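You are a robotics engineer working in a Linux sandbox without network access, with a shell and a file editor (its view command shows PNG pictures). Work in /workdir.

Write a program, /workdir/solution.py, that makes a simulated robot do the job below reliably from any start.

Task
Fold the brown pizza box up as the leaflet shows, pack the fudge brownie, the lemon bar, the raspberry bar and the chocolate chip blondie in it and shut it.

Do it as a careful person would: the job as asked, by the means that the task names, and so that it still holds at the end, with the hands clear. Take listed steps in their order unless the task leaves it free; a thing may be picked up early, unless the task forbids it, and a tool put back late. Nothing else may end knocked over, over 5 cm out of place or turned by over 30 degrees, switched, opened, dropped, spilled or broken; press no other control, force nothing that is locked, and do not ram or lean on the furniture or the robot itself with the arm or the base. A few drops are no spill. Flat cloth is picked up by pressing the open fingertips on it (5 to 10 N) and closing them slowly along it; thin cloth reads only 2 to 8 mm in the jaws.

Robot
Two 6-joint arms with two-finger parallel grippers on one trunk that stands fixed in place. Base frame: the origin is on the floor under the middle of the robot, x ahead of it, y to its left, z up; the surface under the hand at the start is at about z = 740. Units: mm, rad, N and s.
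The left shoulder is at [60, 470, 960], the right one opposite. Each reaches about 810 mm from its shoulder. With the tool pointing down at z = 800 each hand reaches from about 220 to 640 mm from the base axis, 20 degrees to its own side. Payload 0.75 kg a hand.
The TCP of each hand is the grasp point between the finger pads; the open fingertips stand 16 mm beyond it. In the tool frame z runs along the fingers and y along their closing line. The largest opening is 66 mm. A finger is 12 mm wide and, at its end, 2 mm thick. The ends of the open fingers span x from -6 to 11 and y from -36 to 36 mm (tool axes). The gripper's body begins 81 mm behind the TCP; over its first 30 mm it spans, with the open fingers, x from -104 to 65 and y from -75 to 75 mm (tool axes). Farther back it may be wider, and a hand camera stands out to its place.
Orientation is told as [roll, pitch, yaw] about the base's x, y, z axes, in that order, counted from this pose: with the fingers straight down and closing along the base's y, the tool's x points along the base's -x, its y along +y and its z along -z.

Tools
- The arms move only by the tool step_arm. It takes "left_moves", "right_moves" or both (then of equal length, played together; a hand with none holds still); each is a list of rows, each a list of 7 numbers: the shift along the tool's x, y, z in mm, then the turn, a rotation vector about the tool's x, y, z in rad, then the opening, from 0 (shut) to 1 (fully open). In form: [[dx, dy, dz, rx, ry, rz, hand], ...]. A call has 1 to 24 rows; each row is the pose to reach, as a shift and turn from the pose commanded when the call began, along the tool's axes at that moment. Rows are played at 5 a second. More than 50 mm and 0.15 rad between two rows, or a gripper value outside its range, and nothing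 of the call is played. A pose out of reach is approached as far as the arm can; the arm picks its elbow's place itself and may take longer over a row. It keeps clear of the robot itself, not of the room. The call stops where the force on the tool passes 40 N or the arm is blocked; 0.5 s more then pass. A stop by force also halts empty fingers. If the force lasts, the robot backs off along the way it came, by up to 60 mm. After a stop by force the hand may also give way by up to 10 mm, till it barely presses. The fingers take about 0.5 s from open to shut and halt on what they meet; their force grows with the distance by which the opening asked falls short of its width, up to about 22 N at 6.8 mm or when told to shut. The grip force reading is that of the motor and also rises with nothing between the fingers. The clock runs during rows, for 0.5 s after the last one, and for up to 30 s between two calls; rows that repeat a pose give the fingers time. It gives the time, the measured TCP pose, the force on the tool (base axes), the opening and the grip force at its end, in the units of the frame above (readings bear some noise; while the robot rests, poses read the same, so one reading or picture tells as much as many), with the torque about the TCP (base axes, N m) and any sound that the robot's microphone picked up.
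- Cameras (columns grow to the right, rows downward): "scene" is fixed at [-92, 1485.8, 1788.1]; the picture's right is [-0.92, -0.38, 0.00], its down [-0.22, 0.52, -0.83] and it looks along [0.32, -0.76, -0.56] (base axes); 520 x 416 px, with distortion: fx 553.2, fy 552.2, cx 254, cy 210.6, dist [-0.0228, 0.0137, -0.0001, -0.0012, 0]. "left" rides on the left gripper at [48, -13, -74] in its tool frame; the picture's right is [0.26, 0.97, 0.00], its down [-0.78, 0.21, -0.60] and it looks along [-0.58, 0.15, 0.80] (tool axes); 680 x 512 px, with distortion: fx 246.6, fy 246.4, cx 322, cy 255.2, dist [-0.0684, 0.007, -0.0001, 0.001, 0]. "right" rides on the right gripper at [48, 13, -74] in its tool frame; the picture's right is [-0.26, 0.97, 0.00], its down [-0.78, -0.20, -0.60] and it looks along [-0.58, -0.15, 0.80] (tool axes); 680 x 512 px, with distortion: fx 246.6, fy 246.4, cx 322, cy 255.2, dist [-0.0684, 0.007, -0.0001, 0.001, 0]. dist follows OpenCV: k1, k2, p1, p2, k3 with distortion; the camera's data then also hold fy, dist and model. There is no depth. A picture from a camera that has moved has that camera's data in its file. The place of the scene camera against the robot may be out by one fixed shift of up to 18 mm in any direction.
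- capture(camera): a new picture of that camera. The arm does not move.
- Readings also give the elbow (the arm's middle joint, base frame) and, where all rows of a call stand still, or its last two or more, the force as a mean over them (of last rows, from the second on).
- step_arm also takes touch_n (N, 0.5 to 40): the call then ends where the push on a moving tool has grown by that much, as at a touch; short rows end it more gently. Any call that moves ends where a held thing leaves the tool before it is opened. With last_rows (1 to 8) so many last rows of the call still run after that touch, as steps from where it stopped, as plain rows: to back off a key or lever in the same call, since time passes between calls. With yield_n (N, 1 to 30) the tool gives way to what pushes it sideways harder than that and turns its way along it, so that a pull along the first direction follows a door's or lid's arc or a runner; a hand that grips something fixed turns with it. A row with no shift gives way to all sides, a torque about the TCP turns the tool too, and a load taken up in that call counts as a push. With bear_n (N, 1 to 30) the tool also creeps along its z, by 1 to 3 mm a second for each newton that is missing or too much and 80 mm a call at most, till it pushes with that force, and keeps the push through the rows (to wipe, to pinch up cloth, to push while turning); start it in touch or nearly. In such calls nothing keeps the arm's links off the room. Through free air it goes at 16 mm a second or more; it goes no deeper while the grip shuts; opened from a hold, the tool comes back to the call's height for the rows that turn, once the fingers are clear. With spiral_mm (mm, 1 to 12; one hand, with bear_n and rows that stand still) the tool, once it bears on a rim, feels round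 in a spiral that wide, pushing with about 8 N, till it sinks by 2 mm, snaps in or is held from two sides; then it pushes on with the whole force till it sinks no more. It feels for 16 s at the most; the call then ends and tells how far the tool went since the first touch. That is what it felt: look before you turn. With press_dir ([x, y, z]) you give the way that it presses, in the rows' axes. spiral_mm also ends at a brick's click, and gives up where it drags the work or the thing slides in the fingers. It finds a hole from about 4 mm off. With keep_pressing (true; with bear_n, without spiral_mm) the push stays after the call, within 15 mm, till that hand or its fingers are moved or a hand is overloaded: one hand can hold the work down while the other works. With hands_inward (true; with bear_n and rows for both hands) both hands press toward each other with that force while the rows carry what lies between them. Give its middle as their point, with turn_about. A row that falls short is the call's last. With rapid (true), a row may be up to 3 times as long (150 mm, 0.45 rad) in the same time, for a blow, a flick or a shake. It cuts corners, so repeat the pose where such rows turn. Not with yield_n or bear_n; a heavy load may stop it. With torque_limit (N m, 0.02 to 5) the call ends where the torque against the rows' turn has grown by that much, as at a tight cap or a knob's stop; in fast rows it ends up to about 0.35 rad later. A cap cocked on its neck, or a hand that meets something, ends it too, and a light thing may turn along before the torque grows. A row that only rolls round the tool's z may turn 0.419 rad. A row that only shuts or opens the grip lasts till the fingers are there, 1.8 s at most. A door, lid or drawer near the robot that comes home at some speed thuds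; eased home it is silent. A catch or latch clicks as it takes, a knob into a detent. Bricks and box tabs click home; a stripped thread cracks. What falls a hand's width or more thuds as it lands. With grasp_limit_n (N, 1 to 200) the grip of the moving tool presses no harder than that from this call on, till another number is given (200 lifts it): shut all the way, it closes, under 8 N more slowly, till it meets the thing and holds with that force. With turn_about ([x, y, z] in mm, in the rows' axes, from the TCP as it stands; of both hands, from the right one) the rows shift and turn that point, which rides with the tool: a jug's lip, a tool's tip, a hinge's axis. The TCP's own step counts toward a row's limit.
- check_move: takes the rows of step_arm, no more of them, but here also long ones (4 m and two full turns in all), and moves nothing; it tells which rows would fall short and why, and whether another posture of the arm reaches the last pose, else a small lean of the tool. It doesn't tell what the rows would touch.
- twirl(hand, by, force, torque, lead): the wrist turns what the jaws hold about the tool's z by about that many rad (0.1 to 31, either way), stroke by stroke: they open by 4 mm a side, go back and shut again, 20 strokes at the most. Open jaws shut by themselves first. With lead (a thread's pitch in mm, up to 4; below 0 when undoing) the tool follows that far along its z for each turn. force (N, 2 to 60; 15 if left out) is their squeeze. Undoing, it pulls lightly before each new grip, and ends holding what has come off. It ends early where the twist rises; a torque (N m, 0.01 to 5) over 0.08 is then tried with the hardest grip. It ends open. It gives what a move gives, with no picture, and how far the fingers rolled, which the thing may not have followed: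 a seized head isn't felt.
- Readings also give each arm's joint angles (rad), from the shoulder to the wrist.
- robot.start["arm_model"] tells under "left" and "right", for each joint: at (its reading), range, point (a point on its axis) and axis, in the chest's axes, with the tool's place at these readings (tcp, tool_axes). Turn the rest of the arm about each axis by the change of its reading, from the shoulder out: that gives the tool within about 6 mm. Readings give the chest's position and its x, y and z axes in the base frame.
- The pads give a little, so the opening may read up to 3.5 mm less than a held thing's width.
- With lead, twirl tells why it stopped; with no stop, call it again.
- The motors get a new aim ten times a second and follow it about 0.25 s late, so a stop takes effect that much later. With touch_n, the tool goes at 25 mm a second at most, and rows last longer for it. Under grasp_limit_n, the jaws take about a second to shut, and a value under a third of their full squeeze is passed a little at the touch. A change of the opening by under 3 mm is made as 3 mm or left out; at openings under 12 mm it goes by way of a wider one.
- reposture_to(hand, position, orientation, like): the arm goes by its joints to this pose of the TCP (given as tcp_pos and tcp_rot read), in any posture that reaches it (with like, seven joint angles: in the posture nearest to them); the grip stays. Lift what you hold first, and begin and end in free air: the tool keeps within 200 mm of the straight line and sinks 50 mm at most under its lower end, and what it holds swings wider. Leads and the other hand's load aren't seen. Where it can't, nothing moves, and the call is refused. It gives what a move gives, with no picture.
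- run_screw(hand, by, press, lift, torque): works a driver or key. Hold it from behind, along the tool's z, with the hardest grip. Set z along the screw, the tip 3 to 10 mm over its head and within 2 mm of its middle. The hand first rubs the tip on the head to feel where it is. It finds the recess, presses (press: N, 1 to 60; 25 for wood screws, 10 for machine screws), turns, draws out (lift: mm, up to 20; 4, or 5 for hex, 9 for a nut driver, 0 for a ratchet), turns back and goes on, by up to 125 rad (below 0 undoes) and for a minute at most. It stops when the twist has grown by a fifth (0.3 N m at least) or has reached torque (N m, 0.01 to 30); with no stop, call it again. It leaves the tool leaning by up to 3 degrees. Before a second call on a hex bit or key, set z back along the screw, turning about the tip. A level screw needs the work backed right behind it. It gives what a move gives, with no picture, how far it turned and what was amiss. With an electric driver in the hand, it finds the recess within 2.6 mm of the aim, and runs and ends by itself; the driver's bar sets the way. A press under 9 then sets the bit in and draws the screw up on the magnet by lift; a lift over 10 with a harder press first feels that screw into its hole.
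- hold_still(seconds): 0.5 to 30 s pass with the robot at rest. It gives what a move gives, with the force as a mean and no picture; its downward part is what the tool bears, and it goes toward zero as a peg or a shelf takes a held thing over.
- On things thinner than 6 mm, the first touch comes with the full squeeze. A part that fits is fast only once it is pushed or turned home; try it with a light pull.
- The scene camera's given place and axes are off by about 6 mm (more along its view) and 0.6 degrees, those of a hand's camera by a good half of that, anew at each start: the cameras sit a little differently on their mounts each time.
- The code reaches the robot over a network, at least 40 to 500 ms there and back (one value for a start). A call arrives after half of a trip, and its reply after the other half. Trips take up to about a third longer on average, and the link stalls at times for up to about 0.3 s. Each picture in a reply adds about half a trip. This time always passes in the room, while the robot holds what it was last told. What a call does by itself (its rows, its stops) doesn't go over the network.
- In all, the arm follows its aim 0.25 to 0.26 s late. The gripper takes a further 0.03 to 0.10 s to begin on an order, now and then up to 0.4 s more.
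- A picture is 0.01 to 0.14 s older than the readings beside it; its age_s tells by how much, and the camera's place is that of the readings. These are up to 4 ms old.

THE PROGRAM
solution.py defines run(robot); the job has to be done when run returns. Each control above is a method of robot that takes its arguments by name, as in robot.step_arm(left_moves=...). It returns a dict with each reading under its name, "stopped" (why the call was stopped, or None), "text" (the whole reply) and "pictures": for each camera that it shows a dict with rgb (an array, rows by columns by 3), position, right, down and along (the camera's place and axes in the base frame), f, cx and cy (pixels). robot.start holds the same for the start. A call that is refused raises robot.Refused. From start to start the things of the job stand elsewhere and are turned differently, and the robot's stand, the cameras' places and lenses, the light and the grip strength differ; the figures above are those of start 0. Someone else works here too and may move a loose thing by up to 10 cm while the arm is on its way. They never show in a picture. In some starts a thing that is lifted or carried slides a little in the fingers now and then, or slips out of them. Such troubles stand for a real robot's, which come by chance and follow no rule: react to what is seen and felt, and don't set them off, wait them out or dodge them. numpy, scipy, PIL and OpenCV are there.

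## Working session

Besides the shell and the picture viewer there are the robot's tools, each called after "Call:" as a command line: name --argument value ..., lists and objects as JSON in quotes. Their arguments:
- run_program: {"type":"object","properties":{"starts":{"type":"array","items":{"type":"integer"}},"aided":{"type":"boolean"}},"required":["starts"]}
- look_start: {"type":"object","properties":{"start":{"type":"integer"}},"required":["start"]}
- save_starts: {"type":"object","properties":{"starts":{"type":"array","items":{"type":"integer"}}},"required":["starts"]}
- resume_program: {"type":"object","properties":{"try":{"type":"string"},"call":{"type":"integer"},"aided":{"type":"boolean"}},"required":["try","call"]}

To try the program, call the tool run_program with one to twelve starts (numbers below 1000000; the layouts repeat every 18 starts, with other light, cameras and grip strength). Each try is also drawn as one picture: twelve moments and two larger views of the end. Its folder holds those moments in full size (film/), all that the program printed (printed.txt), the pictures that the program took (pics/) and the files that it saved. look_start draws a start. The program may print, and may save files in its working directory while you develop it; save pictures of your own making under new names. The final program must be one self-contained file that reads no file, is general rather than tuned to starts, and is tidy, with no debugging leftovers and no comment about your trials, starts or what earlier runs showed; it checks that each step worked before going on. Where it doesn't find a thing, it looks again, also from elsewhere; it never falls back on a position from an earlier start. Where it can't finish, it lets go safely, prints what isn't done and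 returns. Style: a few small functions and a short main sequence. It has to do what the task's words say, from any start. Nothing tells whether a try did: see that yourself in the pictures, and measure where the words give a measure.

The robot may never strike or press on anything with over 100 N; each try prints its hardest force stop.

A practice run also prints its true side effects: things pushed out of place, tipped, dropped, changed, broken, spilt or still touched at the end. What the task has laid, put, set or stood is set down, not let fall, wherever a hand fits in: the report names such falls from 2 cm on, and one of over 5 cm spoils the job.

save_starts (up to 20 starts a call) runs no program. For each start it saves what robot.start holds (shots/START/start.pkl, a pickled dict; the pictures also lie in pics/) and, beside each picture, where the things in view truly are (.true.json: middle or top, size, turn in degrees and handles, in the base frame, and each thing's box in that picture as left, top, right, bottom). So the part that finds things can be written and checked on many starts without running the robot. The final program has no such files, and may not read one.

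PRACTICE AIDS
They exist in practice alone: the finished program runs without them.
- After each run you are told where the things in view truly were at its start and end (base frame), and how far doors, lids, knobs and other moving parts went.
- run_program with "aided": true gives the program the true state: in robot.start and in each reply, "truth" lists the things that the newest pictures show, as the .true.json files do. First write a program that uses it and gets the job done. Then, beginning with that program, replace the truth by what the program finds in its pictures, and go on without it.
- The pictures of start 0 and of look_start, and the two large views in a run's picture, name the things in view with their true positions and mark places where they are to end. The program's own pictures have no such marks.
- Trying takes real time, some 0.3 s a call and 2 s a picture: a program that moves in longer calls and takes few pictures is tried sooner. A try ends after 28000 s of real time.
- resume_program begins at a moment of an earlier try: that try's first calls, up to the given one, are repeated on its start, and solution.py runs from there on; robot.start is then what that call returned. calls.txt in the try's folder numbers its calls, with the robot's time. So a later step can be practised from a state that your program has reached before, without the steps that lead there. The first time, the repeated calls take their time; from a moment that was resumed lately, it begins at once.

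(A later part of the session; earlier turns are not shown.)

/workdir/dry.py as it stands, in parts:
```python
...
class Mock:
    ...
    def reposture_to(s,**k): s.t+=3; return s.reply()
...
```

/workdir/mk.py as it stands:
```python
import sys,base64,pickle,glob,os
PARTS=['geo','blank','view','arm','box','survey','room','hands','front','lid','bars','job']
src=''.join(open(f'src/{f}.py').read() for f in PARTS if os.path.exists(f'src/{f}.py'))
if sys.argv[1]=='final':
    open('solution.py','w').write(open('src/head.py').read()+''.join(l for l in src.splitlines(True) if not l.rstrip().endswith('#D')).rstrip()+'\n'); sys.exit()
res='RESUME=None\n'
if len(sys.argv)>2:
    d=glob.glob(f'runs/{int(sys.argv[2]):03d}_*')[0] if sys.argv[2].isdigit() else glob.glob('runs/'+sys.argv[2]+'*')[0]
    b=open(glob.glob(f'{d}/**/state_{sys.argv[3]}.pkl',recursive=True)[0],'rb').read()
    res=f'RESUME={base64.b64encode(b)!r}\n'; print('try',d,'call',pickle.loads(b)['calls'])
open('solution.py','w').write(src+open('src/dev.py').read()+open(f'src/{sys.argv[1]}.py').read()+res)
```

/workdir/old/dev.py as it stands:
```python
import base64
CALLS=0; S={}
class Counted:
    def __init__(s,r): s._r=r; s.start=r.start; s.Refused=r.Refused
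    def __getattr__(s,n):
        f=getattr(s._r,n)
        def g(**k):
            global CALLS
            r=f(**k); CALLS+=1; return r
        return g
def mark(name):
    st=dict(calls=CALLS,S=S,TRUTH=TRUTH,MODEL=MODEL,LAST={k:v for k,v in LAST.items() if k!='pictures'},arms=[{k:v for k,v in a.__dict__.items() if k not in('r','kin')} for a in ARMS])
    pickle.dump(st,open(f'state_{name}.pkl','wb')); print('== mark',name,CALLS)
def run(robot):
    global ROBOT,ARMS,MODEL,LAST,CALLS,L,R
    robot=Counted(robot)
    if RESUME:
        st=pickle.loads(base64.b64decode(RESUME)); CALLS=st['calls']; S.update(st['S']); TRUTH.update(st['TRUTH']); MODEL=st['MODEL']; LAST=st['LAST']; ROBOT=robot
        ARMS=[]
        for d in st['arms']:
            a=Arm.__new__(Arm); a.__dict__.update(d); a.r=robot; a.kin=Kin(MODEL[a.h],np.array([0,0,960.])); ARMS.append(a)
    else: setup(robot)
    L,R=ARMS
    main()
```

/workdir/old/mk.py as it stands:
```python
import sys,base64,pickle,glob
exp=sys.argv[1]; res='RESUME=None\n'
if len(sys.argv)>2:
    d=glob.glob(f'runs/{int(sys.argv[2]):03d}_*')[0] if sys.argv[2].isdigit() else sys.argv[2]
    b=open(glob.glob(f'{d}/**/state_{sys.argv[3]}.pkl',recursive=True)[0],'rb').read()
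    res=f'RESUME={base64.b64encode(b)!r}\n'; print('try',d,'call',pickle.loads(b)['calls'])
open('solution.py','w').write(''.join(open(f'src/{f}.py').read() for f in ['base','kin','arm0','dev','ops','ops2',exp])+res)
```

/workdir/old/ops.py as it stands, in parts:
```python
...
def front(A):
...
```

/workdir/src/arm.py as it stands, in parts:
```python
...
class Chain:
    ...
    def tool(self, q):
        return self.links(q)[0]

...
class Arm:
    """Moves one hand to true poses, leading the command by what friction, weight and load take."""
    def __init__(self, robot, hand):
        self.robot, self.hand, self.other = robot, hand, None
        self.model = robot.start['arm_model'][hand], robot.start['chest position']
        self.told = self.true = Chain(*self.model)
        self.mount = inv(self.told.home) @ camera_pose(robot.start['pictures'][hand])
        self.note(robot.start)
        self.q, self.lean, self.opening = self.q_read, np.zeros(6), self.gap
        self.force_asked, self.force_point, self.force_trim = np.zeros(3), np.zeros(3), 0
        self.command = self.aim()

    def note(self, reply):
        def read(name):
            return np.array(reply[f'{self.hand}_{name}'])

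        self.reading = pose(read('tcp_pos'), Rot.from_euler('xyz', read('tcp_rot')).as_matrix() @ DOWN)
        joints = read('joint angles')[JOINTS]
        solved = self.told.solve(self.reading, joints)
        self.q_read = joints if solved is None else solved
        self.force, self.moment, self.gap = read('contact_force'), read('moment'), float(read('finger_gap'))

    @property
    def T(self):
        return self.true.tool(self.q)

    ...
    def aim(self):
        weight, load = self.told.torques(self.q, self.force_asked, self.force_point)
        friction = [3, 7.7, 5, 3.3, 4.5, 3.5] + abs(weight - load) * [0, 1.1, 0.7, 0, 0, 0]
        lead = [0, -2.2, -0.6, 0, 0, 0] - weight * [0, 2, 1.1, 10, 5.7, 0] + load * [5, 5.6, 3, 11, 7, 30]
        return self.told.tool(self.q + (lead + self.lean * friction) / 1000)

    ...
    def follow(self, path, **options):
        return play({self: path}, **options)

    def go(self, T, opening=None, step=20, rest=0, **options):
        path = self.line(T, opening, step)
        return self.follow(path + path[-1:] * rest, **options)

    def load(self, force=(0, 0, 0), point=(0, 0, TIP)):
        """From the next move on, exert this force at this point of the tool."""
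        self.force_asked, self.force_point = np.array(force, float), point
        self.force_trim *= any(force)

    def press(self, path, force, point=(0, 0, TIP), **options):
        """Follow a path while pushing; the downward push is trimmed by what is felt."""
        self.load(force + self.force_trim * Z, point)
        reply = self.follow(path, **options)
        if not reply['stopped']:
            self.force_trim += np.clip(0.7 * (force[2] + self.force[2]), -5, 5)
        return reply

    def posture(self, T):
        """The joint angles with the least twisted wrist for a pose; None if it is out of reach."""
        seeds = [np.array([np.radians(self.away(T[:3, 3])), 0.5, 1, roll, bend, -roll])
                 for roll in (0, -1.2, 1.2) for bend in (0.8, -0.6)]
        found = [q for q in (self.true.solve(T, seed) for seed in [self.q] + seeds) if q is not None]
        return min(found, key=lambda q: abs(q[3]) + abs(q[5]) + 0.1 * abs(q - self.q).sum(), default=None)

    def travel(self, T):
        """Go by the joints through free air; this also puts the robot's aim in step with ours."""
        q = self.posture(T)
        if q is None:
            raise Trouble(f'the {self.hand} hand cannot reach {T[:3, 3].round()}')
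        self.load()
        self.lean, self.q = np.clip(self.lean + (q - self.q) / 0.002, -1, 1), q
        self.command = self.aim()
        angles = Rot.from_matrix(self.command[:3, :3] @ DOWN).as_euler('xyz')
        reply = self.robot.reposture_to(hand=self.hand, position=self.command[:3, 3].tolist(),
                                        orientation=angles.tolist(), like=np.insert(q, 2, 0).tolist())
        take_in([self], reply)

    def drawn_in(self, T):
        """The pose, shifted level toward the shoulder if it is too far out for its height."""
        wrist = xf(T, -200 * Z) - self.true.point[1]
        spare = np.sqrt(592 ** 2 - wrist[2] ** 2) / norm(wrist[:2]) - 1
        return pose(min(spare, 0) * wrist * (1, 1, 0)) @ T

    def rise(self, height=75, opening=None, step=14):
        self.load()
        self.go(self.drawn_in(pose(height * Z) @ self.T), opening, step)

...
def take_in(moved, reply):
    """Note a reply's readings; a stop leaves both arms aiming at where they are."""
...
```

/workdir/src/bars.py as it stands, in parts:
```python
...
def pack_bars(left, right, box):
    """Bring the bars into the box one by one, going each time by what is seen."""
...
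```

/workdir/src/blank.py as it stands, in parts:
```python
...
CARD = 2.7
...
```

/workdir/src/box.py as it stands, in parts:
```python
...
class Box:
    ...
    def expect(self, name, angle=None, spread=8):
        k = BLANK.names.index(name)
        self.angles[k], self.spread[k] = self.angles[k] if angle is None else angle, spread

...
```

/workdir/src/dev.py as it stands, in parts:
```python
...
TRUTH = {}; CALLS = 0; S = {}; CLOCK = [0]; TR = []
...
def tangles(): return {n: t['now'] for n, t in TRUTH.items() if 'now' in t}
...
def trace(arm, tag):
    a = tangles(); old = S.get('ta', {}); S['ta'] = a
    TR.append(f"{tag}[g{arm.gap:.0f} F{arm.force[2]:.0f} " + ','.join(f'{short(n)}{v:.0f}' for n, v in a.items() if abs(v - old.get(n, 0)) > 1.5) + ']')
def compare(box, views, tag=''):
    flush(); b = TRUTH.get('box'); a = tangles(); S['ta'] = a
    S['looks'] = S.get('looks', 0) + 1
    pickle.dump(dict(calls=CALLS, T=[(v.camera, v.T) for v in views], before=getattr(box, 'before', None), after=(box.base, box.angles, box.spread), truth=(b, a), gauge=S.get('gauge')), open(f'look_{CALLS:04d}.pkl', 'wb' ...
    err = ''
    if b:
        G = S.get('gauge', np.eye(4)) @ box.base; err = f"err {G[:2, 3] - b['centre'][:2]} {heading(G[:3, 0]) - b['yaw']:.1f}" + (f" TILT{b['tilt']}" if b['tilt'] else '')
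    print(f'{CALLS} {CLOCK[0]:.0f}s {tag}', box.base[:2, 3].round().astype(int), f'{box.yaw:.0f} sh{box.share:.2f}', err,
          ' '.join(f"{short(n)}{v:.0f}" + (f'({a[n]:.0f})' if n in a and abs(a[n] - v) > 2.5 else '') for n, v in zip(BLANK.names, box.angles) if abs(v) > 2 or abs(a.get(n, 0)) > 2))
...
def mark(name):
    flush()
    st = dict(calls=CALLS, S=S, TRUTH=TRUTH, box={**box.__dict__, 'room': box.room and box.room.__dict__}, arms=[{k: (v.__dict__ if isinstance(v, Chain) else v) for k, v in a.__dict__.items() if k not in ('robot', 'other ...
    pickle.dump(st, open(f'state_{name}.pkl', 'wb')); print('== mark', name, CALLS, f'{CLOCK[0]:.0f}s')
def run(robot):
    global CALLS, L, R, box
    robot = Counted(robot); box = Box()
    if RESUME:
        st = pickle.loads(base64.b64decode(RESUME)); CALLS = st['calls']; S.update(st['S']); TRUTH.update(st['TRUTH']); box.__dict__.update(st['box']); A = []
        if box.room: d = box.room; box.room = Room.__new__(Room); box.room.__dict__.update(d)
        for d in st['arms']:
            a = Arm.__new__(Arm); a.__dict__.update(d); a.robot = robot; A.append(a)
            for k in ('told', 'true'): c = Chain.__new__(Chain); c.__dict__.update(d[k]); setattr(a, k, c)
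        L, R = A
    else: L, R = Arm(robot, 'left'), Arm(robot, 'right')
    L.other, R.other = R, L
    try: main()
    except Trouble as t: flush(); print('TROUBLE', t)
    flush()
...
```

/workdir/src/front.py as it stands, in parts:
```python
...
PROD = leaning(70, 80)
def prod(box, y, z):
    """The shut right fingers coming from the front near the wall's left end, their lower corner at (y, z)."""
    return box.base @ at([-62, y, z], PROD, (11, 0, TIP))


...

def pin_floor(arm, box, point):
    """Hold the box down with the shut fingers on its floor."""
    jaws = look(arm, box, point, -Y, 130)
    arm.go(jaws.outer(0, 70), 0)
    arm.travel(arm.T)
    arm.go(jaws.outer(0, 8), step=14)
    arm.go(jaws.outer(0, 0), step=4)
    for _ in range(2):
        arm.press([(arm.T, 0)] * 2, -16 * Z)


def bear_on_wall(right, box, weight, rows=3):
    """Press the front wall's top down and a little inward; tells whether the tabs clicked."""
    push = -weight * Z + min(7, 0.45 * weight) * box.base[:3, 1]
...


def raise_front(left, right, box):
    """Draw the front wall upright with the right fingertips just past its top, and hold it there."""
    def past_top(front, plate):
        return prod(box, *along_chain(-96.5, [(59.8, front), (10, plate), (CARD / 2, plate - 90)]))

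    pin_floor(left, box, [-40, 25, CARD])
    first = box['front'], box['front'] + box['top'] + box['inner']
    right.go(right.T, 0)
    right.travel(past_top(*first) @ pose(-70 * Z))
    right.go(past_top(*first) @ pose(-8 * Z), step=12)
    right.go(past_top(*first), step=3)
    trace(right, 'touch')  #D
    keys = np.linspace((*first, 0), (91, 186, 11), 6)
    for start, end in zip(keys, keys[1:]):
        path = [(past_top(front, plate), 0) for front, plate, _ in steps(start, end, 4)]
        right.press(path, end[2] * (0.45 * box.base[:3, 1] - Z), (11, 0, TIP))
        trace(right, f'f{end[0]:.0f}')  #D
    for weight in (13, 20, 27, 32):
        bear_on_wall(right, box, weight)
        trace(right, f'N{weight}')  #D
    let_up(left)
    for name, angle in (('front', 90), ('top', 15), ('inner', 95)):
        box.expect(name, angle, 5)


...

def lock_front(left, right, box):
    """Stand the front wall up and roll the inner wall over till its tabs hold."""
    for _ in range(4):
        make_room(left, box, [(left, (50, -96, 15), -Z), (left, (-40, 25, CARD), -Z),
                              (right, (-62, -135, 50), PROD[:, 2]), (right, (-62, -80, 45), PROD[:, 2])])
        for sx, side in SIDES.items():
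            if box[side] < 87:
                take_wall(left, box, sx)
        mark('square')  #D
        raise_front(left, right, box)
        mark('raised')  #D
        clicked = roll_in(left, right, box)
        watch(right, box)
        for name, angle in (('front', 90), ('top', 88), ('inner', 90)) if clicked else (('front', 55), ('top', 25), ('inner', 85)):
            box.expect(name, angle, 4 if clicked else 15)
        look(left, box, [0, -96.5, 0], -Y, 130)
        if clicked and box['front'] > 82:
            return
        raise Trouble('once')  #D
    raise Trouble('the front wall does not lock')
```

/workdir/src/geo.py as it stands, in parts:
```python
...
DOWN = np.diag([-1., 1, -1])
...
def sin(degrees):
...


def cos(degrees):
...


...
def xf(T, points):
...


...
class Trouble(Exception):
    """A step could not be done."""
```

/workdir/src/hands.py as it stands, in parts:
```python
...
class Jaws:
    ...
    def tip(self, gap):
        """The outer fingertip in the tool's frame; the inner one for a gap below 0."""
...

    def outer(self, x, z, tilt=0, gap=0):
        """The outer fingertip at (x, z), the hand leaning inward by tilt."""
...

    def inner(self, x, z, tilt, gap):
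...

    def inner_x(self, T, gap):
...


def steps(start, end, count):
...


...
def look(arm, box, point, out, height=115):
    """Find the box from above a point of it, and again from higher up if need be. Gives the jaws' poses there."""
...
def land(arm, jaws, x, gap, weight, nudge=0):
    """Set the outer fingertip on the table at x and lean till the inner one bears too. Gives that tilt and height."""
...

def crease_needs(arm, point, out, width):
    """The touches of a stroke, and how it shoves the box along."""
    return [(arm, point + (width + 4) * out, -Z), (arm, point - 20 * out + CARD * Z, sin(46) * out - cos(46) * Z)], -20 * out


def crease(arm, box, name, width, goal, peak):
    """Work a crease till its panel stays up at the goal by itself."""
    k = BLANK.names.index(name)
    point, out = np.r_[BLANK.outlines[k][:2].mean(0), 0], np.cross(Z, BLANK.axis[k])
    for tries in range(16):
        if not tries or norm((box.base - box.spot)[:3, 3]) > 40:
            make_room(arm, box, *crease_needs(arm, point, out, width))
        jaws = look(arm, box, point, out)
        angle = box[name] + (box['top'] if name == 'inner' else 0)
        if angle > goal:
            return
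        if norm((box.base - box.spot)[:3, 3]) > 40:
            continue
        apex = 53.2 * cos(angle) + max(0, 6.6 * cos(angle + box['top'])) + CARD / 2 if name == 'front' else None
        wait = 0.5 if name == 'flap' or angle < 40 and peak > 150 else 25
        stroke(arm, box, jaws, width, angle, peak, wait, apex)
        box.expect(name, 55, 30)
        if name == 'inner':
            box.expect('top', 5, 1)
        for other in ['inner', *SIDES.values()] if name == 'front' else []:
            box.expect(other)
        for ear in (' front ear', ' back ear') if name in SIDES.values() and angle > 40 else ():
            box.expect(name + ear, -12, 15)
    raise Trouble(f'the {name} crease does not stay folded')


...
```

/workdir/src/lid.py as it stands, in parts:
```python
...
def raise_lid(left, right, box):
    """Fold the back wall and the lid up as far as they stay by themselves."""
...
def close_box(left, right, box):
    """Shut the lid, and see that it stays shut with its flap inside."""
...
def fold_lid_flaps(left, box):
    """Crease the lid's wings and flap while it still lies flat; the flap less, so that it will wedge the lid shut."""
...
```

```bash
cd /workdir && python - <<'E'
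import re
s=open('src/front.py').read()
a=s.index('def pin_floor'); b=s.index('def lock_front')
new='''def bear_on_wall(right, box, weight, rows=3, z=57):
    """Press the front wall's top down and a little inward; tells whether the tabs clicked."""
    push = -weight * Z + min(7, 0.3 * weight) * box.base[:3, 1]
    return 'click' in right.press([(prod(box, -82, z), 0)] * rows, push, (15, 0, 0))['text']


def stand_front(left, right, box):
    """Tip the front wall upright between the left jaws, and hand it over to the right fingers on its top."""
    jaws = look(left, box, [45, -96.5, 0], -Y, 130)
    tilt, z = land(left, jaws, min(front_reach(box) + 4, 52), 66, 18)
    x = jaws.inner_x(left.T, 66)
    gap = 59.8 * sin(37) - x * cos(38) + CARD / 2
    for start, end in (((tilt, 66), (30, 66)), ((30, 66), (38, gap))):
        left.press([(jaws.inner(x, z, a, g), g) for a, g in steps(start, end, 8)], -18 * Z, jaws.tip(-60), grasp_limit_n=14)
        trace(left, f'a{end[0]}')  #D
    right.go(right.T, 0)
    right.travel(prod(box, -150, 125))
    right.go(prod(box, -82, 75), step=14)
    right.go(prod(box, -82, 63), step=3)
    for weight in (6, 13, 20):
        bear_on_wall(right, box, weight, z=61)
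        trace(right, f'N{weight}')  #D
    left.load(-3 * Z)
    left.go(jaws.inner(x, z + 1, 38, 66), 66, step=3, rest=1)
    left.load()
    left.go(jaws.inner(x - 18, 18, 38, 66), step=6)
    left.go(jaws.inner(x - 70, 90, 38, 66), step=14)
    trace(left, 'out')  #D
    return jaws


def roll_in(left, right, box, jaws):
    """Turn the inner wall down with the left hand while the right one presses its tabs into their slots."""
    left.go(jaws.outer(4, 100, 0, 50), 50)
    keys = [(4, 100, 50), (4, 62, 50), (3, 50, 48), (3, 40, 43), (2.5, 30, 37), (2, 20, 24), (2, 15, 16)]
    keys += [(2, 15, gap) for gap in (12, 8.5) + (20, 12, 8.5) * 4]
    for k, (start, end) in enumerate(zip(keys, keys[1:])):
        left.load(-2 * Z, jaws.tip(-40))
        reply = left.follow([(jaws.outer(x, z, 0, gap), gap) for x, z, gap in steps(start, end, 5)], grasp_limit_n=14)
        trace(left, f'z{end[1]}')  #D
        clicked = 'click' in reply['text']
        if clicked or left.force[2] > 18 or reply['stopped'] and k < 5:
            break
        clicked = bear_on_wall(right, box, min(22 + 2 * k, 34), 24 if end[2] < 10 else 2)
        trace(right, 'R')  #D
        if clicked:
            break
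    right.load()
    right.go(prod(box, -82, 80), step=4)
    right.go(prod(box, -190, 130))
    left.load()
    left.go(left.T, 66, rest=2)
    left.rise(100)
    return clicked


'''
s=s[:a]+new+s[b:]
s=s.replace("""[(left, (50, -96, 15), -Z), (left, (-40, 25, CARD), -Z),
                              (right, (-62, -135, 50), PROD[:, 2]), (right, (-62, -80, 45), PROD[:, 2])]""","""[(left, (45, -140, 0), -Z), (left, (45, -75, CARD), -sin(38) * Y - cos(38) * Z),
                              (right, (-62, -150, 110), PROD[:, 2]), (right, (-62, -80, 45), PROD[:, 2])]""")
s=s.replace("""        raise_front(left, right, box)
        mark('raised')  #D
        clicked = roll_in(left, right, box)
""","""        clicked = roll_in(left, right, box, stand_front(left, right, box))
""")
open('src/front.py','w').write(s)
h=open('src/hands.py').read()
h=h.replace("""        apex = 53.2 * cos(angle) + max(0, 6.6 * cos(angle + box['top'])) + CARD / 2 if name == 'front' else None
""","""        apex = front_reach(box) if name == 'front' else None
""")
h=h.replace('''def crease_needs(''','''def front_reach(box):
    """How far the front wall's top stands out from its crease."""
    return 53.2 * cos(box['front']) + max(0, 6.6 * cos(box['front'] + box['top'])) + CARD / 2


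def crease_needs(''')
open('src/hands.py','w').write(h)
d=open('src/dev.py').read()
d=d.replace("""    TR.append(f"{tag}[g""","""    b = TRUTH.get('box'); p = np.r_[b['centre'][:2], b['yaw'], b['tilt']] if b else np.zeros(4); o = S.get('tp', p); S['tp'] = p
    if norm(p - o) > 3: tag += '<' + ','.join(f'{v:.0f}' for v in p - o) + '>'
    TR.append(f"{tag}[g""")
d=d.replace("""a = tangles(); S['ta'] = a
    S['looks']""","""a = tangles(); S['ta'] = a
    if b: S['tp'] = np.r_[b['centre'][:2], b['yaw'], b['tilt']]
    S['looks']""")
open('src/dev.py','w').write(d)
E
cat > src/e2.py <<'E'
def main():
    lock_front(L,R,box); mark('lock')
E
python mk.py e2 098_start12 square && python dry.py -v click | cut -c1-120 | head -60
```

```text
try runs/098_start12 call 649
mark square 0
  l tip [  45. -106.  130.] wrist [ 490.  135. 1086.] q [38. 42. 59.  2. 80. 37.]
  r tip [ -33. -306.  229.] wrist [ 375. -202. 1131.] q [ 39.  14.  96.  43.  45. -76.]
  l tip [  45. -106.   92.] wrist [ 490.  120. 1048.] q [39. 46. 58. -2. 78. 39.]
  l tip [  45. -106.   10.] wrist [490. 119. 966.] q [39. 53. 61. -2. 68. 39.]
  l tip [  45. -106.    1.] wrist [490. 119. 957.] q [39. 54. 61. -2. 67. 39.]
  l tip [  45. -106.    2.] wrist [490. 119. 958.] q [39. 54. 61. -2. 67. 39.]
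  l tip [  45. -106.    2.] wrist [490. 121. 958.] q [39. 54. 61. -2. 67. 39.]
  l tip [  45. -106.    1.] wrist [490. 122. 958.] q [39. 54. 62. -1. 67. 39.]
  l tip [  45. -106.    1.] wrist [490. 123. 957.] q [39. 54. 62. -1. 66. 39.]
  l tip [  45. -106.    1.] wrist [490. 124. 957.] q [39. 54. 62. -1. 66. 39.]
  l tip [  45. -106.    1.] wrist [490. 125. 957.] q [39. 54. 62. -1. 66. 38.]
  l tip [  45. -106.    1.] wrist [490. 126. 957.] q [38. 54. 63. -0. 65. 38.]
  l tip [  45. -106.    1.] wrist [490. 127. 957.] q [38. 53. 63. -0. 65. 38.]
  l tip [  45. -106.    0.] wrist [490. 128. 957.] q [38. 53. 63.  0. 65. 38.]
  l tip [  45. -106.    0.] wrist [490. 130. 957.] q [38. 53. 64.  0. 64. 37.]
  l tip [  45. -102.   17.] wrist [498. 247. 945.] q [27. 44. 84. 42. 46. -2.]
  l tip [ 45. -95.  18.] wrist [500. 278. 928.] q [ 23.  45.  88.  55.  47. -16.]
  r tip [ -61. -146.  135.] wrist [334. -96. 950.] q [ 53.  40.  91. -45. -26.  39.]
  r tip [-61. -78.  85.] wrist [338. -28. 900.] q [ 57.  55.  71. -47. -20.  43.]
  r tip [-61. -78.  73.] wrist [338. -28. 888.] q [ 57.  57.  70. -45. -21.  41.]
  r tip [-61. -78.  71.] wrist [338. -28. 886.] q [ 57.  57.  70. -45. -21.  41.]
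  l tip [ 45. -99.  22.] wrist [500. 274. 933.] q [ 24.  44.  87.  54.  47. -15.]
  l tip [ 45. -81.  38.] wrist [501. 292. 949.] q [ 22.  41.  89.  53.  49. -15.]
  l tip [ 45. -29. 110.] wrist [ 504.  344. 1020.] q [ 15.  31.  92.  48.  58. -12.]
  l tip [ 45. -76. 100.] wrist [ 492.  166. 1056.] q [35. 40. 68.  2. 72. 34.]
  l tip [ 45. -75.  62.] wrist [ 493.  165. 1018.] q [35. 43. 70.  2. 67. 34.]
  r tip [-61. -78.  67.] wrist [338. -28. 882.] q [ 57.  58.  70. -44. -21.  40.]
  l tip [ 45. -75.  50.] wrist [ 493.  165. 1006.] q [35. 44. 71.  2. 65. 34.]
  l tip [ 45. -78.  40.] wrist [492. 163. 996.] q [35. 45. 71.  2. 64. 34.]
  l tip [ 45. -80.  30.] wrist [492. 160. 986.] q [35. 47. 70.  2. 63. 34.]
  l tip [ 45. -86.  20.] wrist [492. 154. 976.] q [36. 48. 69.  2. 63. 35.]
  l tip [ 45. -90.  15.] wrist [492. 150. 971.] q [36. 49. 68.  2. 63. 35.]
  l tip [ 45. -92.  15.] wrist [491. 148. 971.] q [36. 49. 68.  2. 63. 35.]
  l tip [ 45. -94.  15.] wrist [491. 147. 971.] q [37. 50. 68.  2. 63. 35.]
   ! 695 ['click']
  r tip [-61. -78.  90.] wrist [338. -28. 905.] q [ 57.  55.  71. -47. -20.  44.]
  r tip [ -61. -186.  140.] wrist [ 331. -136.  955.] q [ 50.  35. 101. -45. -30.  35.]
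  l tip [ 45. -94. 115.] wrist [ 491.  147. 1071.] q [37. 41. 63.  2. 76. 35.]
  r tip [ -38. -344.  229.] wrist [ 368. -239. 1131.] q [ 36.   9. 103.  46.  46. -82.]
  l tip [  -0. -106.  130.] wrist [ 446.  138. 1086.] q [41. 34. 73.  2. 73. 39.]
mark lock 0
```

Call:
resume_program --try "runs/098_start12" --call 649 --aided true

```text
start 12: the program ran to its end; ended at 1265 s after 41 calls; force stops 0; side effects: shoe basket was pushed out of place; picture: runs/099_start12/film.png
truly, at the start (base frame, mm): brown pizza box middle [507.0, 284.0, 741.0], turned -3.0 degrees; fudge brownie middle [387.0, -63.0, 754.0], turned -112.0 degrees; brown pizza box inside top [507.0, 286.0, 743.0], turned -3.0 degrees; lemon bar middle [355.0, -132.0, 754.0], turned -114.0 degrees; raspberry bar middle [486.0, -110.0, 754.0], turned -116.0 degrees; chocolate chip blondie middle [455.0, -178.0, 754.0], turned -118.0 degrees; small baking sheet middle [421.0, -121.0, 746.0], turned -115.0 degrees; brown pizza box left side middle [389.0, 291.0, 741.0], turned to 0.0 degrees (shut 90.0, open 0.0); brown pizza box left front ear middle [382.0, 168.0, 741.0], turned to -0.0 degrees (shut 90.0, open 0.0); air vent middle [410.0, -295.0, 751.0], turned -90.0 degrees; brown pizza box front wall middle [499.0, 161.0, 741.0], turned to -0.0 degrees (shut 90.0, open 0.0); brown pizza box wall top middle [498.0, 131.0, 741.0], turned to -0.0 degrees (shut 90.0, open 0.0); brown pizza box left back ear middle [396.0, 413.0, 741.0], turned to 0.0 degrees (shut 90.0, open 0.0); brown pizza box inner wall middle [496.0, 102.0, 741.0], turned to -0.0 degrees (shut 90.0, open 0.0); brown pizza box back wall middle [514.0, 407.0, 741.0], turned to -0.0 degrees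 (shut 90.0, open 0.0); handle ring middle [325.0, -350.0, 757.0], turned -90.0 degrees
truly, at the end (base frame, mm): brown pizza box middle [442.0, 269.0, 742.0], turned -4.0 degrees; fudge brownie middle [387.0, -63.0, 754.0], turned -112.0 degrees; brown pizza box inside top [443.0, 270.0, 743.0], turned -4.0 degrees; lemon bar middle [355.0, -132.0, 754.0], turned -114.0 degrees; raspberry bar middle [486.0, -110.0, 754.0], turned -116.0 degrees; chocolate chip blondie middle [455.0, -178.0, 754.0], turned -118.0 degrees; brown pizza box inner wall middle [435.0, 153.0, 806.0], turned to 84.3 degrees (shut 90.0, open 0.0); brown pizza box wall top middle [434.0, 136.0, 785.0], turned to 1.4 degrees (shut 90.0, open 0.0); brown pizza box front wall middle [435.0, 155.0, 762.0], turned to 49.8 degrees (shut 90.0, open 0.0); brown pizza box left front ear middle [375.0, 179.0, 767.0], turned to 88.5 degrees (shut 90.0, open 0.0); brown pizza box right side middle [533.0, 263.0, 768.0], turned to 91.2 degrees (shut 90.0, open 0.0); brown pizza box left side middle [352.0, 274.0, 768.0], turned to 91.7 degrees (shut 90.0, open 0.0); small baking sheet middle [421.0, -121.0, 746.0], turned -115.0 degrees; brown pizza box right back ear middle [510.0, 362.0, 767.0], turned to 82.5 degrees (shut 90.0, open 0.0); brown pizza box left back ear middle [387.0, 369.0, 767.0], turned to 84.2 degrees (shut 90.0, open 0.0); brown pizza box back wall middle [450.0, 392.0, 742.0], turned to -0.0 degrees (shut 90.0, open 0.0)
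truly, parts that move: brown pizza box left side turns from 90 (shut) to 0 (open) degrees: 0 at the start, 0 to 154.2 on the way, 91.7 at the end; brown pizza box left front ear turns from 90 (shut) to 0 (open) degrees: -0 at the start, -57 to 140.2 on the way, 88.5 at the end; brown pizza box front wall turns from 90 (shut) to 0 (open) degrees: -0 at the start, -0.1 to 93 on the way, 49.8 at the end; brown pizza box wall top turns from 90 (shut) to 0 (open) degrees: -0 at the start, -0 to 14.8 on the way, 1.4 at the end; brown pizza box left back ear turns from 90 (shut) to 0 (open) degrees: 0 at the start, -57.1 to 143.4 on the way, 84.2 at the end; brown pizza box inner wall turns from 90 (shut) to 0 (open) degrees: -0 at the start, -0 to 140.1 on the way, 84.3 at the end; brown pizza box back wall turns from 90 (shut) to 0 (open) degrees: -0 at the start, -0.4 to 0.1 on the way, -0 at the end; brown pizza box left lid wing turns from 90 (shut) to 0 (open) degrees: 0 at the start, 0 to 0.1 on the way, 0.1 at the end
== mark square 649 0s
652 1208s  [451 242] -3 sh0.97 err [1.3 0.8] -0.1 fr51 in79 le92 lfe88 lbe85 ri92 rfe76(88) rbe83
     a30[g65 F20 fr68] a38[g55 F19 fr85] N6[g0 F8 to4,in102] N13[g0 F13 ] N20[g0 F20 ] out[g66 F-1 ] z62[g50 F9 ] R[g0 F21 ] z50[g49 F23 in107]
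690 1264s  [450 269] -4 sh0.96 err [ 1.5 -0.2] 0.6 fr49 to6(1) in79(84) le92 lfe88 lbe85 ri91 rfe76(88) rbe84
TROUBLE once
```

```bash
cd /workdir && python - <<'E'
s=open('src/front.py').read()
s=s.replace("gap = 59.8 * sin(37) - x * cos(38) + CARD / 2","gap = 59.8 * sin(38) - x * cos(38) - 8")
s=s.replace("-18 * Z, jaws.tip(-60), grasp_limit_n=14)","-18 * Z, jaws.tip(-60), grasp_limit_n=10)")
s=s.replace("""left.go(jaws.outer(4, 100, 0, 50), 50)
    keys = [(4, 100, 50), (4, 62, 50), (3, 50, 48), (3, 40, 43),""","""left.go(jaws.outer(10, 100, 0, 56), 56)
    keys = [(10, 100, 56), (10, 54, 56), (3, 49, 48), (3, 40, 43),""")
s=s.replace("""        trace(left, f'a{end[0]}')  #D
""","""        trace(left, f'a{end[0]}')  #D
        print('   x', round(x, 1), round(gap, 1), left.gap, xf(inv(jaws.frame) @ left.true.tool(left.q_read), jaws.tip(-left.gap)))  #D
""")
open('src/front.py','w').write(s)
E
python mk.py e2 098_start12 square
```

```text
try runs/098_start12 call 649
```

Call:
resume_program --try "runs/098_start12" --call 649 --aided true

```text
start 12: the program crashed; ended at 1230 s after 20 calls; force stops 0; side effects: shoe basket was pushed out of place; bake box is still touched; bake box roll is still touched; picture: runs/100_start12/film.png
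truly, at the start (base frame, mm): brown pizza box middle [507.0, 284.0, 741.0], turned -3.0 degrees; fudge brownie middle [387.0, -63.0, 754.0], turned -112.0 degrees; brown pizza box inside top [507.0, 286.0, 743.0], turned -3.0 degrees; lemon bar middle [355.0, -132.0, 754.0], turned -114.0 degrees; raspberry bar middle [486.0, -110.0, 754.0], turned -116.0 degrees; chocolate chip blondie middle [455.0, -178.0, 754.0], turned -118.0 degrees; small baking sheet middle [421.0, -121.0, 746.0], turned -115.0 degrees; brown pizza box left side middle [389.0, 291.0, 741.0], turned to 0.0 degrees (shut 90.0, open 0.0); brown pizza box left front ear middle [382.0, 168.0, 741.0], turned to -0.0 degrees (shut 90.0, open 0.0); air vent middle [410.0, -295.0, 751.0], turned -90.0 degrees; brown pizza box front wall middle [499.0, 161.0, 741.0], turned to -0.0 degrees (shut 90.0, open 0.0); brown pizza box wall top middle [498.0, 131.0, 741.0], turned to -0.0 degrees (shut 90.0, open 0.0); brown pizza box left back ear middle [396.0, 413.0, 741.0], turned to 0.0 degrees (shut 90.0, open 0.0); brown pizza box inner wall middle [496.0, 102.0, 741.0], turned to -0.0 degrees (shut 90.0, open 0.0); brown pizza box back wall middle [514.0, 407.0, 741.0], turned to -0.0 degrees (shut 90.0, open 0.0); handle ring middle [325.0, -350.0, 757.0], turned -90.0 degrees
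truly, at the end (base frame, mm): brown pizza box middle [443.0, 242.0, 741.0], turned -3.0 degrees; fudge brownie middle [387.0, -63.0, 754.0], turned -112.0 degrees; brown pizza box inside top [444.0, 244.0, 743.0], turned -3.0 degrees; lemon bar middle [355.0, -132.0, 754.0], turned -114.0 degrees; raspberry bar middle [486.0, -110.0, 754.0], turned -116.0 degrees; chocolate chip blondie middle [455.0, -178.0, 754.0], turned -118.0 degrees; brown pizza box front wall middle [438.0, 146.0, 768.0], turned to 90.5 degrees (shut 90.0, open 0.0); brown pizza box wall top middle [438.0, 147.0, 798.0], turned to 4.5 degrees (shut 90.0, open 0.0); brown pizza box inner wall middle [440.0, 173.0, 804.0], turned to 79.8 degrees (shut 90.0, open 0.0); brown pizza box right side middle [534.0, 237.0, 768.0], turned to 91.8 degrees (shut 90.0, open 0.0); brown pizza box left side middle [353.0, 247.0, 768.0], turned to 91.8 degrees (shut 90.0, open 0.0); brown pizza box right back ear middle [510.0, 336.0, 767.0], turned to 82.5 degrees (shut 90.0, open 0.0); brown pizza box left back ear middle [387.0, 342.0, 767.0], turned to 84.2 degrees (shut 90.0, open 0.0); brown pizza box back wall middle [450.0, 365.0, 741.0], turned to 0.0 degrees (shut 90.0, open 0.0); small baking sheet middle [421.0, -121.0, 746.0], turned -115.0 degrees; box leaflet middle [788.0, 207.0, 873.0], turned -96.0 degrees
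truly, parts that move: brown pizza box left side turns from 90 (shut) to 0 (open) degrees: 0 at the start, 0 to 91.8 on the way, 91.8 at the end; brown pizza box left front ear turns from 90 (shut) to 0 (open) degrees: -0 at the start, -0 to 90.1 on the way, 90.1 at the end; brown pizza box front wall turns from 90 (shut) to 0 (open) degrees: -0 at the start, -0 to 90.5 on the way, 90.5 at the end; brown pizza box wall top turns from 90 (shut) to 0 (open) degrees: -0 at the start, -0 to 4.5 on the way, 4.5 at the end; brown pizza box left back ear turns from 90 (shut) to 0 (open) degrees: 0 at the start, 0 to 84.2 on the way, 84.2 at the end; brown pizza box inner wall turns from 90 (shut) to 0 (open) degrees: -0 at the start, -0 to 79.8 on the way, 79.8 at the end; brown pizza box back wall turns from 90 (shut) to 0 (open) degrees: -0 at the start, -0 to -0 on the way, 0 at the end; brown pizza box right side turns from 90 (shut) to 0 (open) degrees: 91.8 at the start, 91.8 to 91.8 on the way, 91.8 at the end
== mark square 649 0s
652 1208s  [451 242] -3 sh0.97 err [1.3 0.5] -0.1 fr51 in79 le92 lfe88 lbe85 ri92 rfe76(88) rbe83
   x -23.2 47.1 65.1 [-23.3  -1.7   4.6]
   x -23.2 47.1 47.1 [-19.6  -0.7   5. ]
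Traceback (most recent call last):
  File "solution.py", line 1489, in run
    try: main()
         ~~~~^^
  File "solution.py", line 1496, in main
    lock_front(L,R,box); mark('lock')
    ~~~~~~~~~~^^^^^^^^^
  File "solution.py", line 1099, in lock_front
    clicked = roll_in(left, right, box, stand_front(left, right, box))
                                        ~~~~~~~~~~~^^^^^^^^^^^^^^^^^^
  File "solution.py", line 1050, in stand_front
    right.travel(prod(box, -150, 125))
    ~~~~~~~~~~~~^^^^^^^^^^^^^^^^^^^^^^
  File "solution.py", line 441, in travel
    reply = self.robot.reposture_to(hand=self.hand, position=self.command[:3, 3].tolist(),
  File "solution.py", line 1443, in g
    r = f(**k); CALLS += 1; CLOCK[0] = r.get('time_s', CLOCK[0])
Refused: it found no way there; nothing moved
```

```bash
cd /workdir && python - <<'E'
s=open('src/front.py').read()
s=s.replace("""    right.go(right.T, 0)
    right.travel(prod(box, -150, 125))
""","")
s=s.replace("""    tilt, z = land(left, jaws, min(""","""    right.go(right.T, 0)
    right.travel(prod(box, -190, 130))
    tilt, z = land(left, jaws, min(""")
s=s.replace("    right.go(prod(box, -82, 75), step=14)\n","    right.go(prod(box, -82, 85))\n    right.go(prod(box, -82, 70), step=8)\n")
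s=s.replace("x * cos(38) - 8","x * cos(38) - 7")
open('src/front.py','w').write(s)
s=open('src/arm.py').read()
a=s.index('    def travel('); b=s.index('    def drawn_in')
s=s[:a]+'''    def travel(self, T, tries=3):
        """Go by the joints through free air; this also puts the robot's aim in step with ours."""
        q, before = self.posture(T), (self.lean, self.q, self.command)
        if q is None or not tries:
            raise Trouble(f'the {self.hand} hand cannot reach {T[:3, 3].round()}')
        self.load()
        self.lean, self.q = np.clip(self.lean + (q - self.q) / 0.002, -1, 1), q
        self.command = self.aim()
        angles = Rot.from_matrix(self.command[:3, :3] @ DOWN).as_euler('xyz')
        try:
            take_in([self], self.robot.reposture_to(hand=self.hand, position=self.command[:3, 3].tolist(),
                                                    orientation=angles.tolist(), like=np.insert(q, 2, 0).tolist()))
        except self.robot.Refused as refusal:
            print('   refused', refusal)  #D
            self.lean, self.q, self.command = before
            self.rise(35)
            self.travel(T, tries - 1)

'''+s[b:]
s=s.replace("except self.robot.Refused as refusal:\n            print('   refused', refusal)  #D","except self.robot.Refused:\n            print('   refused travel', self.hand, T[:3, 3])  #D")
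open('src/arm.py','w').write(s)
E
python mk.py e2 098_start12 square && python dry.py click | tail -3
```

```text
try runs/098_start12 call 649
   x -23.1 48.0 48.03258021965524 [-23.1  -0.    1. ]
   ! 696 ['click']
mark lock 0
```

Call:
resume_program --try "runs/098_start12" --call 649 --aided true

```text
start 12: the program ran to its end; ended at 1348 s after 80 calls; force stops 2, the hardest at 42 N; side effects: shoe basket was pushed out of place; picture: runs/101_start12/film.png
truly, at the start (base frame, mm): brown pizza box middle [507.0, 284.0, 741.0], turned -3.0 degrees; fudge brownie middle [387.0, -63.0, 754.0], turned -112.0 degrees; brown pizza box inside top [507.0, 286.0, 743.0], turned -3.0 degrees; lemon bar middle [355.0, -132.0, 754.0], turned -114.0 degrees; raspberry bar middle [486.0, -110.0, 754.0], turned -116.0 degrees; chocolate chip blondie middle [455.0, -178.0, 754.0], turned -118.0 degrees; small baking sheet middle [421.0, -121.0, 746.0], turned -115.0 degrees; brown pizza box left side middle [389.0, 291.0, 741.0], turned to 0.0 degrees (shut 90.0, open 0.0); brown pizza box left front ear middle [382.0, 168.0, 741.0], turned to -0.0 degrees (shut 90.0, open 0.0); air vent middle [410.0, -295.0, 751.0], turned -90.0 degrees; brown pizza box front wall middle [499.0, 161.0, 741.0], turned to -0.0 degrees (shut 90.0, open 0.0); brown pizza box wall top middle [498.0, 131.0, 741.0], turned to -0.0 degrees (shut 90.0, open 0.0); brown pizza box left back ear middle [396.0, 413.0, 741.0], turned to 0.0 degrees (shut 90.0, open 0.0); brown pizza box inner wall middle [496.0, 102.0, 741.0], turned to -0.0 degrees (shut 90.0, open 0.0); brown pizza box back wall middle [514.0, 407.0, 741.0], turned to -0.0 degrees (shut 90.0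, open 0.0); handle ring middle [325.0, -350.0, 757.0], turned -90.0 degrees
truly, at the end (base frame, mm): brown pizza box middle [440.0, 235.0, 742.0], turned -1.0 degrees; fudge brownie middle [387.0, -63.0, 754.0], turned -112.0 degrees; brown pizza box inside top [440.0, 236.0, 743.0], turned -1.0 degrees; lemon bar middle [355.0, -132.0, 754.0], turned -114.0 degrees; raspberry bar middle [486.0, -110.0, 754.0], turned -116.0 degrees; chocolate chip blondie middle [455.0, -178.0, 754.0], turned -118.0 degrees; brown pizza box wall top middle [438.0, 141.0, 794.0], turned to 93.0 degrees (shut 90.0, open 0.0); brown pizza box front wall middle [438.0, 138.0, 768.0], turned to 89.5 degrees (shut 90.0, open 0.0); brown pizza box inner wall middle [438.0, 145.0, 768.0], turned to 86.3 degrees (shut 90.0, open 0.0); brown pizza box right side middle [530.0, 233.0, 768.0], turned to 91.4 degrees (shut 90.0, open 0.0); brown pizza box left side middle [349.0, 236.0, 768.0], turned to 91.4 degrees (shut 90.0, open 0.0); small baking sheet middle [421.0, -121.0, 746.0], turned -115.0 degrees; brown pizza box right back ear middle [503.0, 330.0, 767.0], turned to 82.4 degrees (shut 90.0, open 0.0); brown pizza box left back ear middle [380.0, 332.0, 767.0], turned to 84.2 degrees (shut 90.0, open 0.0); brown pizza box back wall middle [442.0, 358.0, 741.0], turned to -0.0 degrees (shut 90.0, open 0.0); air vent middle [410.0, -295.0, 751.0], turned -90.0 degrees
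truly, parts that move: brown pizza box left side turns from 90 (shut) to 0 (open) degrees: 0 at the start, 0 to 91.8 on the way, 91.4 at the end; brown pizza box left front ear turns from 90 (shut) to 0 (open) degrees: -0 at the start, -0 to 90.3 on the way, 89.6 at the end; brown pizza box front wall turns from 90 (shut) to 0 (open) degrees: -0 at the start, -0 to 90.6 on the way, 89.5 at the end; brown pizza box wall top turns from 90 (shut) to 0 (open) degrees: -0 at the start, -0 to 95 on the way, 93 at the end; brown pizza box left back ear turns from 90 (shut) to 0 (open) degrees: 0 at the start, 0 to 84.2 on the way, 84.2 at the end; brown pizza box inner wall turns from 90 (shut) to 0 (open) degrees: -0 at the start, -0 to 138.5 on the way, 86.3 at the end; brown pizza box back wall turns from 90 (shut) to 0 (open) degrees: -0 at the start, -3.5 to 0.2 on the way, -0 at the end; brown pizza box right side turns from 90 (shut) to 0 (open) degrees: 91.8 at the start, 91.4 to 91.8 on the way, 91.4 at the end
== mark square 649 0s
652 1208s  [451 242] -3 sh0.96 err [1.4 0.7] -0.1 fr51 in79 le92 lfe88 lbe85 ri92 rfe76(88) rbe83
   x -23.3 48.2 65.3 [-23.3  -1.1   4.9]
   x -23.3 48.2 47.3 [-18.9  -0.2   5.3]
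     a30[g65 F21 fr68] a38[g47 F16 fr90] N6[g0 F7 to4,in98] N13[g0 F13 ] N20[g0 F18 ] out[g66 F-2 in102] z54[g57 F1 ] R[g0 F24 in105] z49[g48 F1 in107] R[g0 F25 ] z40[g42 F0 in114] R[g0 F30 ] z30[g38 F2 in125] R[g0 F28 ] z20[g24 F6 to16,in138]
   ! 689 ['stopped in row 2 (left hand): the held thing left the tool; the commanded pose is now the measured one']
     R[g0 F1 to17] z15<4,-6,0,1>[g20 F0 to24,in135] R[g0 F21 to30,ba-2,in133] z15[g16 F-2 to37,in130] R[g0 F26 to44,in127] z15[g11 F-4 to52,in124] R[g0 F32 to62,in118] z15[g18 F-6 to75,in95] R[g0 F35 in98] z15[g16 F2 ] R[g0 F33 ] z15[g15 F4 ] R[g0 F33 ] z15[g20 F-5 ] R[g0 F32 ] z15[g15 F2 ]
   ! 705 ['stopped in row 2 (right hand): the force on the tool passed its limit at 42 N (the readings are from after the stop); the commanded pose is now the measured one']
     R<-2,-2,1,-6>[g0 F1 to68,ba0,in111] z15[g10 F0 to62,in118]
   ! 707 ['heard: click, click']
     R[g0 F39 to91,in90]
   ! 709 ['stopped in row 4 (right hand): the force on the tool passed its limit at 40 N (the readings are from after the stop); the commanded pose is now the measured one']
     z15[g17 F0 to94,in86] R[g0 F34 ] z15[g11 F0 ] R[g1 F34 ] z15[g10 F4 ] R[g0 F34 ] z15[g20 F-1 ] R[g0 F34 ] z15[g12 F-0 ] R[g0 F34 ] z15[g9 F2 ] R[g0 F34 ]
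   ! 721 ['stopped in row 9 (left hand): the held thing left the tool; the commanded pose is now the measured one']
729 1348s  [447 235] -1 sh0.90 err [ 0.4 -0.2] 0.1 fr87 to0(93) in92(86) le92 lfe86(90) lbe84 ri91 rfe82(88) rbe84
TROUBLE once
```

```bash
cd /workdir && python - <<'E'
s=open('src/front.py').read()
s=s.replace('''"""Press the front wall's top down and a little inward; tells whether the tabs clicked."""''','''"""Press the front wall's top down and a little inward."""''')
s=s.replace("""    return 'click' in right.press([(prod(box, -82, z), 0)] * rows, push, (15, 0, 0))['text']
""","""    right.press([(prod(box, -82, z), 0)] * rows, push, (15, 0, 0))
    trace(right, f'N{weight}')  #D
""")
s=s.replace("""        bear_on_wall(right, box, weight, z=61)
        trace(right, f'N{weight}')  #D
""","""        bear_on_wall(right, box, weight, z=61)
""")
s=s.replace("""        print('   x', round(x, 1), round(gap, 1), left.gap, xf(inv(jaws.frame) @ left.true.tool(left.q_read), jaws.tip(-left.gap)))  #D
""","")
a=s.index('def roll_in'); b=s.index('def lock_front')
s=s[:a]+'''def roll_in(left, right, box, jaws):
    """Turn the inner wall down with the left hand while the right one presses its tabs into their slots.

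    The crease on top is stiff. It gives a little more each time that the jaws ease off under the push.
    """
    # The outer fingertip's x and z and the opening, then the pushes that follow.
    keys = [((10, 100, 56), ()), ((10, 54, 56), (24,)), ((3, 49, 48), ()), ((3, 40, 43), (28,)), ((2.5, 30, 37), ()),
            ((2, 20, 24), (30,)), ((2, 15, 16), (30,))]
    keys += [((2, 15, 9.5), (33, 34, 34)), ((2, 15, 14.5), (34, 14))] * 7
    left.go(jaws.outer(10, 100, 0, 56), 56)
    clicks = right.clicks
    for (start, _), (end, weights) in zip(keys, keys[1:]):
        left.load(-2 * Z, jaws.tip(-40))
        path = [(jaws.outer(x, z, 0, gap), gap) for x, z, gap in steps(start, end, 5)]
        left.follow(path + path[-1:] * (5 if end[2] < 20 else 0), grasp_limit_n=14)
        trace(left, f'z{end[1]}')  #D
        if left.force[2] > 18:
            break
        for weight in weights:
            if right.clicks == clicks:
                bear_on_wall(right, box, weight, 8 if weight > 33 else 3)
        if right.clicks > clicks:
            break
    right.load()
    right.go(prod(box, -82, 80), step=4)
    right.go(prod(box, -190, 130))
    left.load()
    left.go(left.T, 66, rest=2)
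    left.rise(100)
    return right.clicks > clicks


'''+s[b:]
s=s.replace("""        if clicked and box['front'] > 82:
            return
""","""        if box['front'] > 82:
            for name in ('front', 'top', 'inner'):
                box.expect(name, 90, 1)
            return
""")
open('src/front.py','w').write(s)
s=open('src/arm.py').read()
s=s.replace("self.robot, self.hand, self.other = robot, hand, None","self.robot, self.hand, self.other, self.clicks = robot, hand, None, 0")
s=s.replace("""        self.force, self.moment, self.gap = read('contact_force'), read('moment'), float(read('finger_gap'))
""","""        self.force, self.moment, self.gap = read('contact_force'), read('moment'), float(read('finger_gap'))
        self.clicks += reply.get('text', '').count('click')
""")
open('src/arm.py','w').write(s)
d=open('src/dev.py').read()
d=d.replace("a = Arm.__new__(Arm); a.__dict__.update(d);","a = Arm.__new__(Arm); a.clicks = 0; a.__dict__.update(d);")
open('src/dev.py','w').write(d)
E
cat > src/e2.py <<'E'
def main():
    lock_front(L,R,box); mark('lock')
    fold_lid_flaps(L,box); mark('flaps')
    raise_lid(L,R,box); mark('lid')
    pack_bars(L,R,box); mark('packed')
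    close_box(L,R,box); mark('shut')
E
python - <<'E'
import pickle,glob
s=pickle.load(open(glob.glob('/workdir/shots/*/start.pkl')[0],'rb')); print([k for k in s]); print(s.get('text','')[:1500].count('click'))
E
python mk.py e2 098_start12 square
```

```text
['stopped', 'text', 'time_s', 'left_tcp_pos', 'left_tcp_rot', 'left_contact_force', 'left_moment', 'left_finger_gap', 'left_grasp_force', 'left_joint angles', 'left_elbow', 'right_tcp_pos', 'right_tcp_rot', 'right_contact_force', 'right_moment', 'right_finger_gap', 'right_grasp_force', 'right_joint angles', 'right_elbow', 'chest position', 'chest axes', 'pictures', 'arm_model']
0
try runs/098_start12 call 649
```

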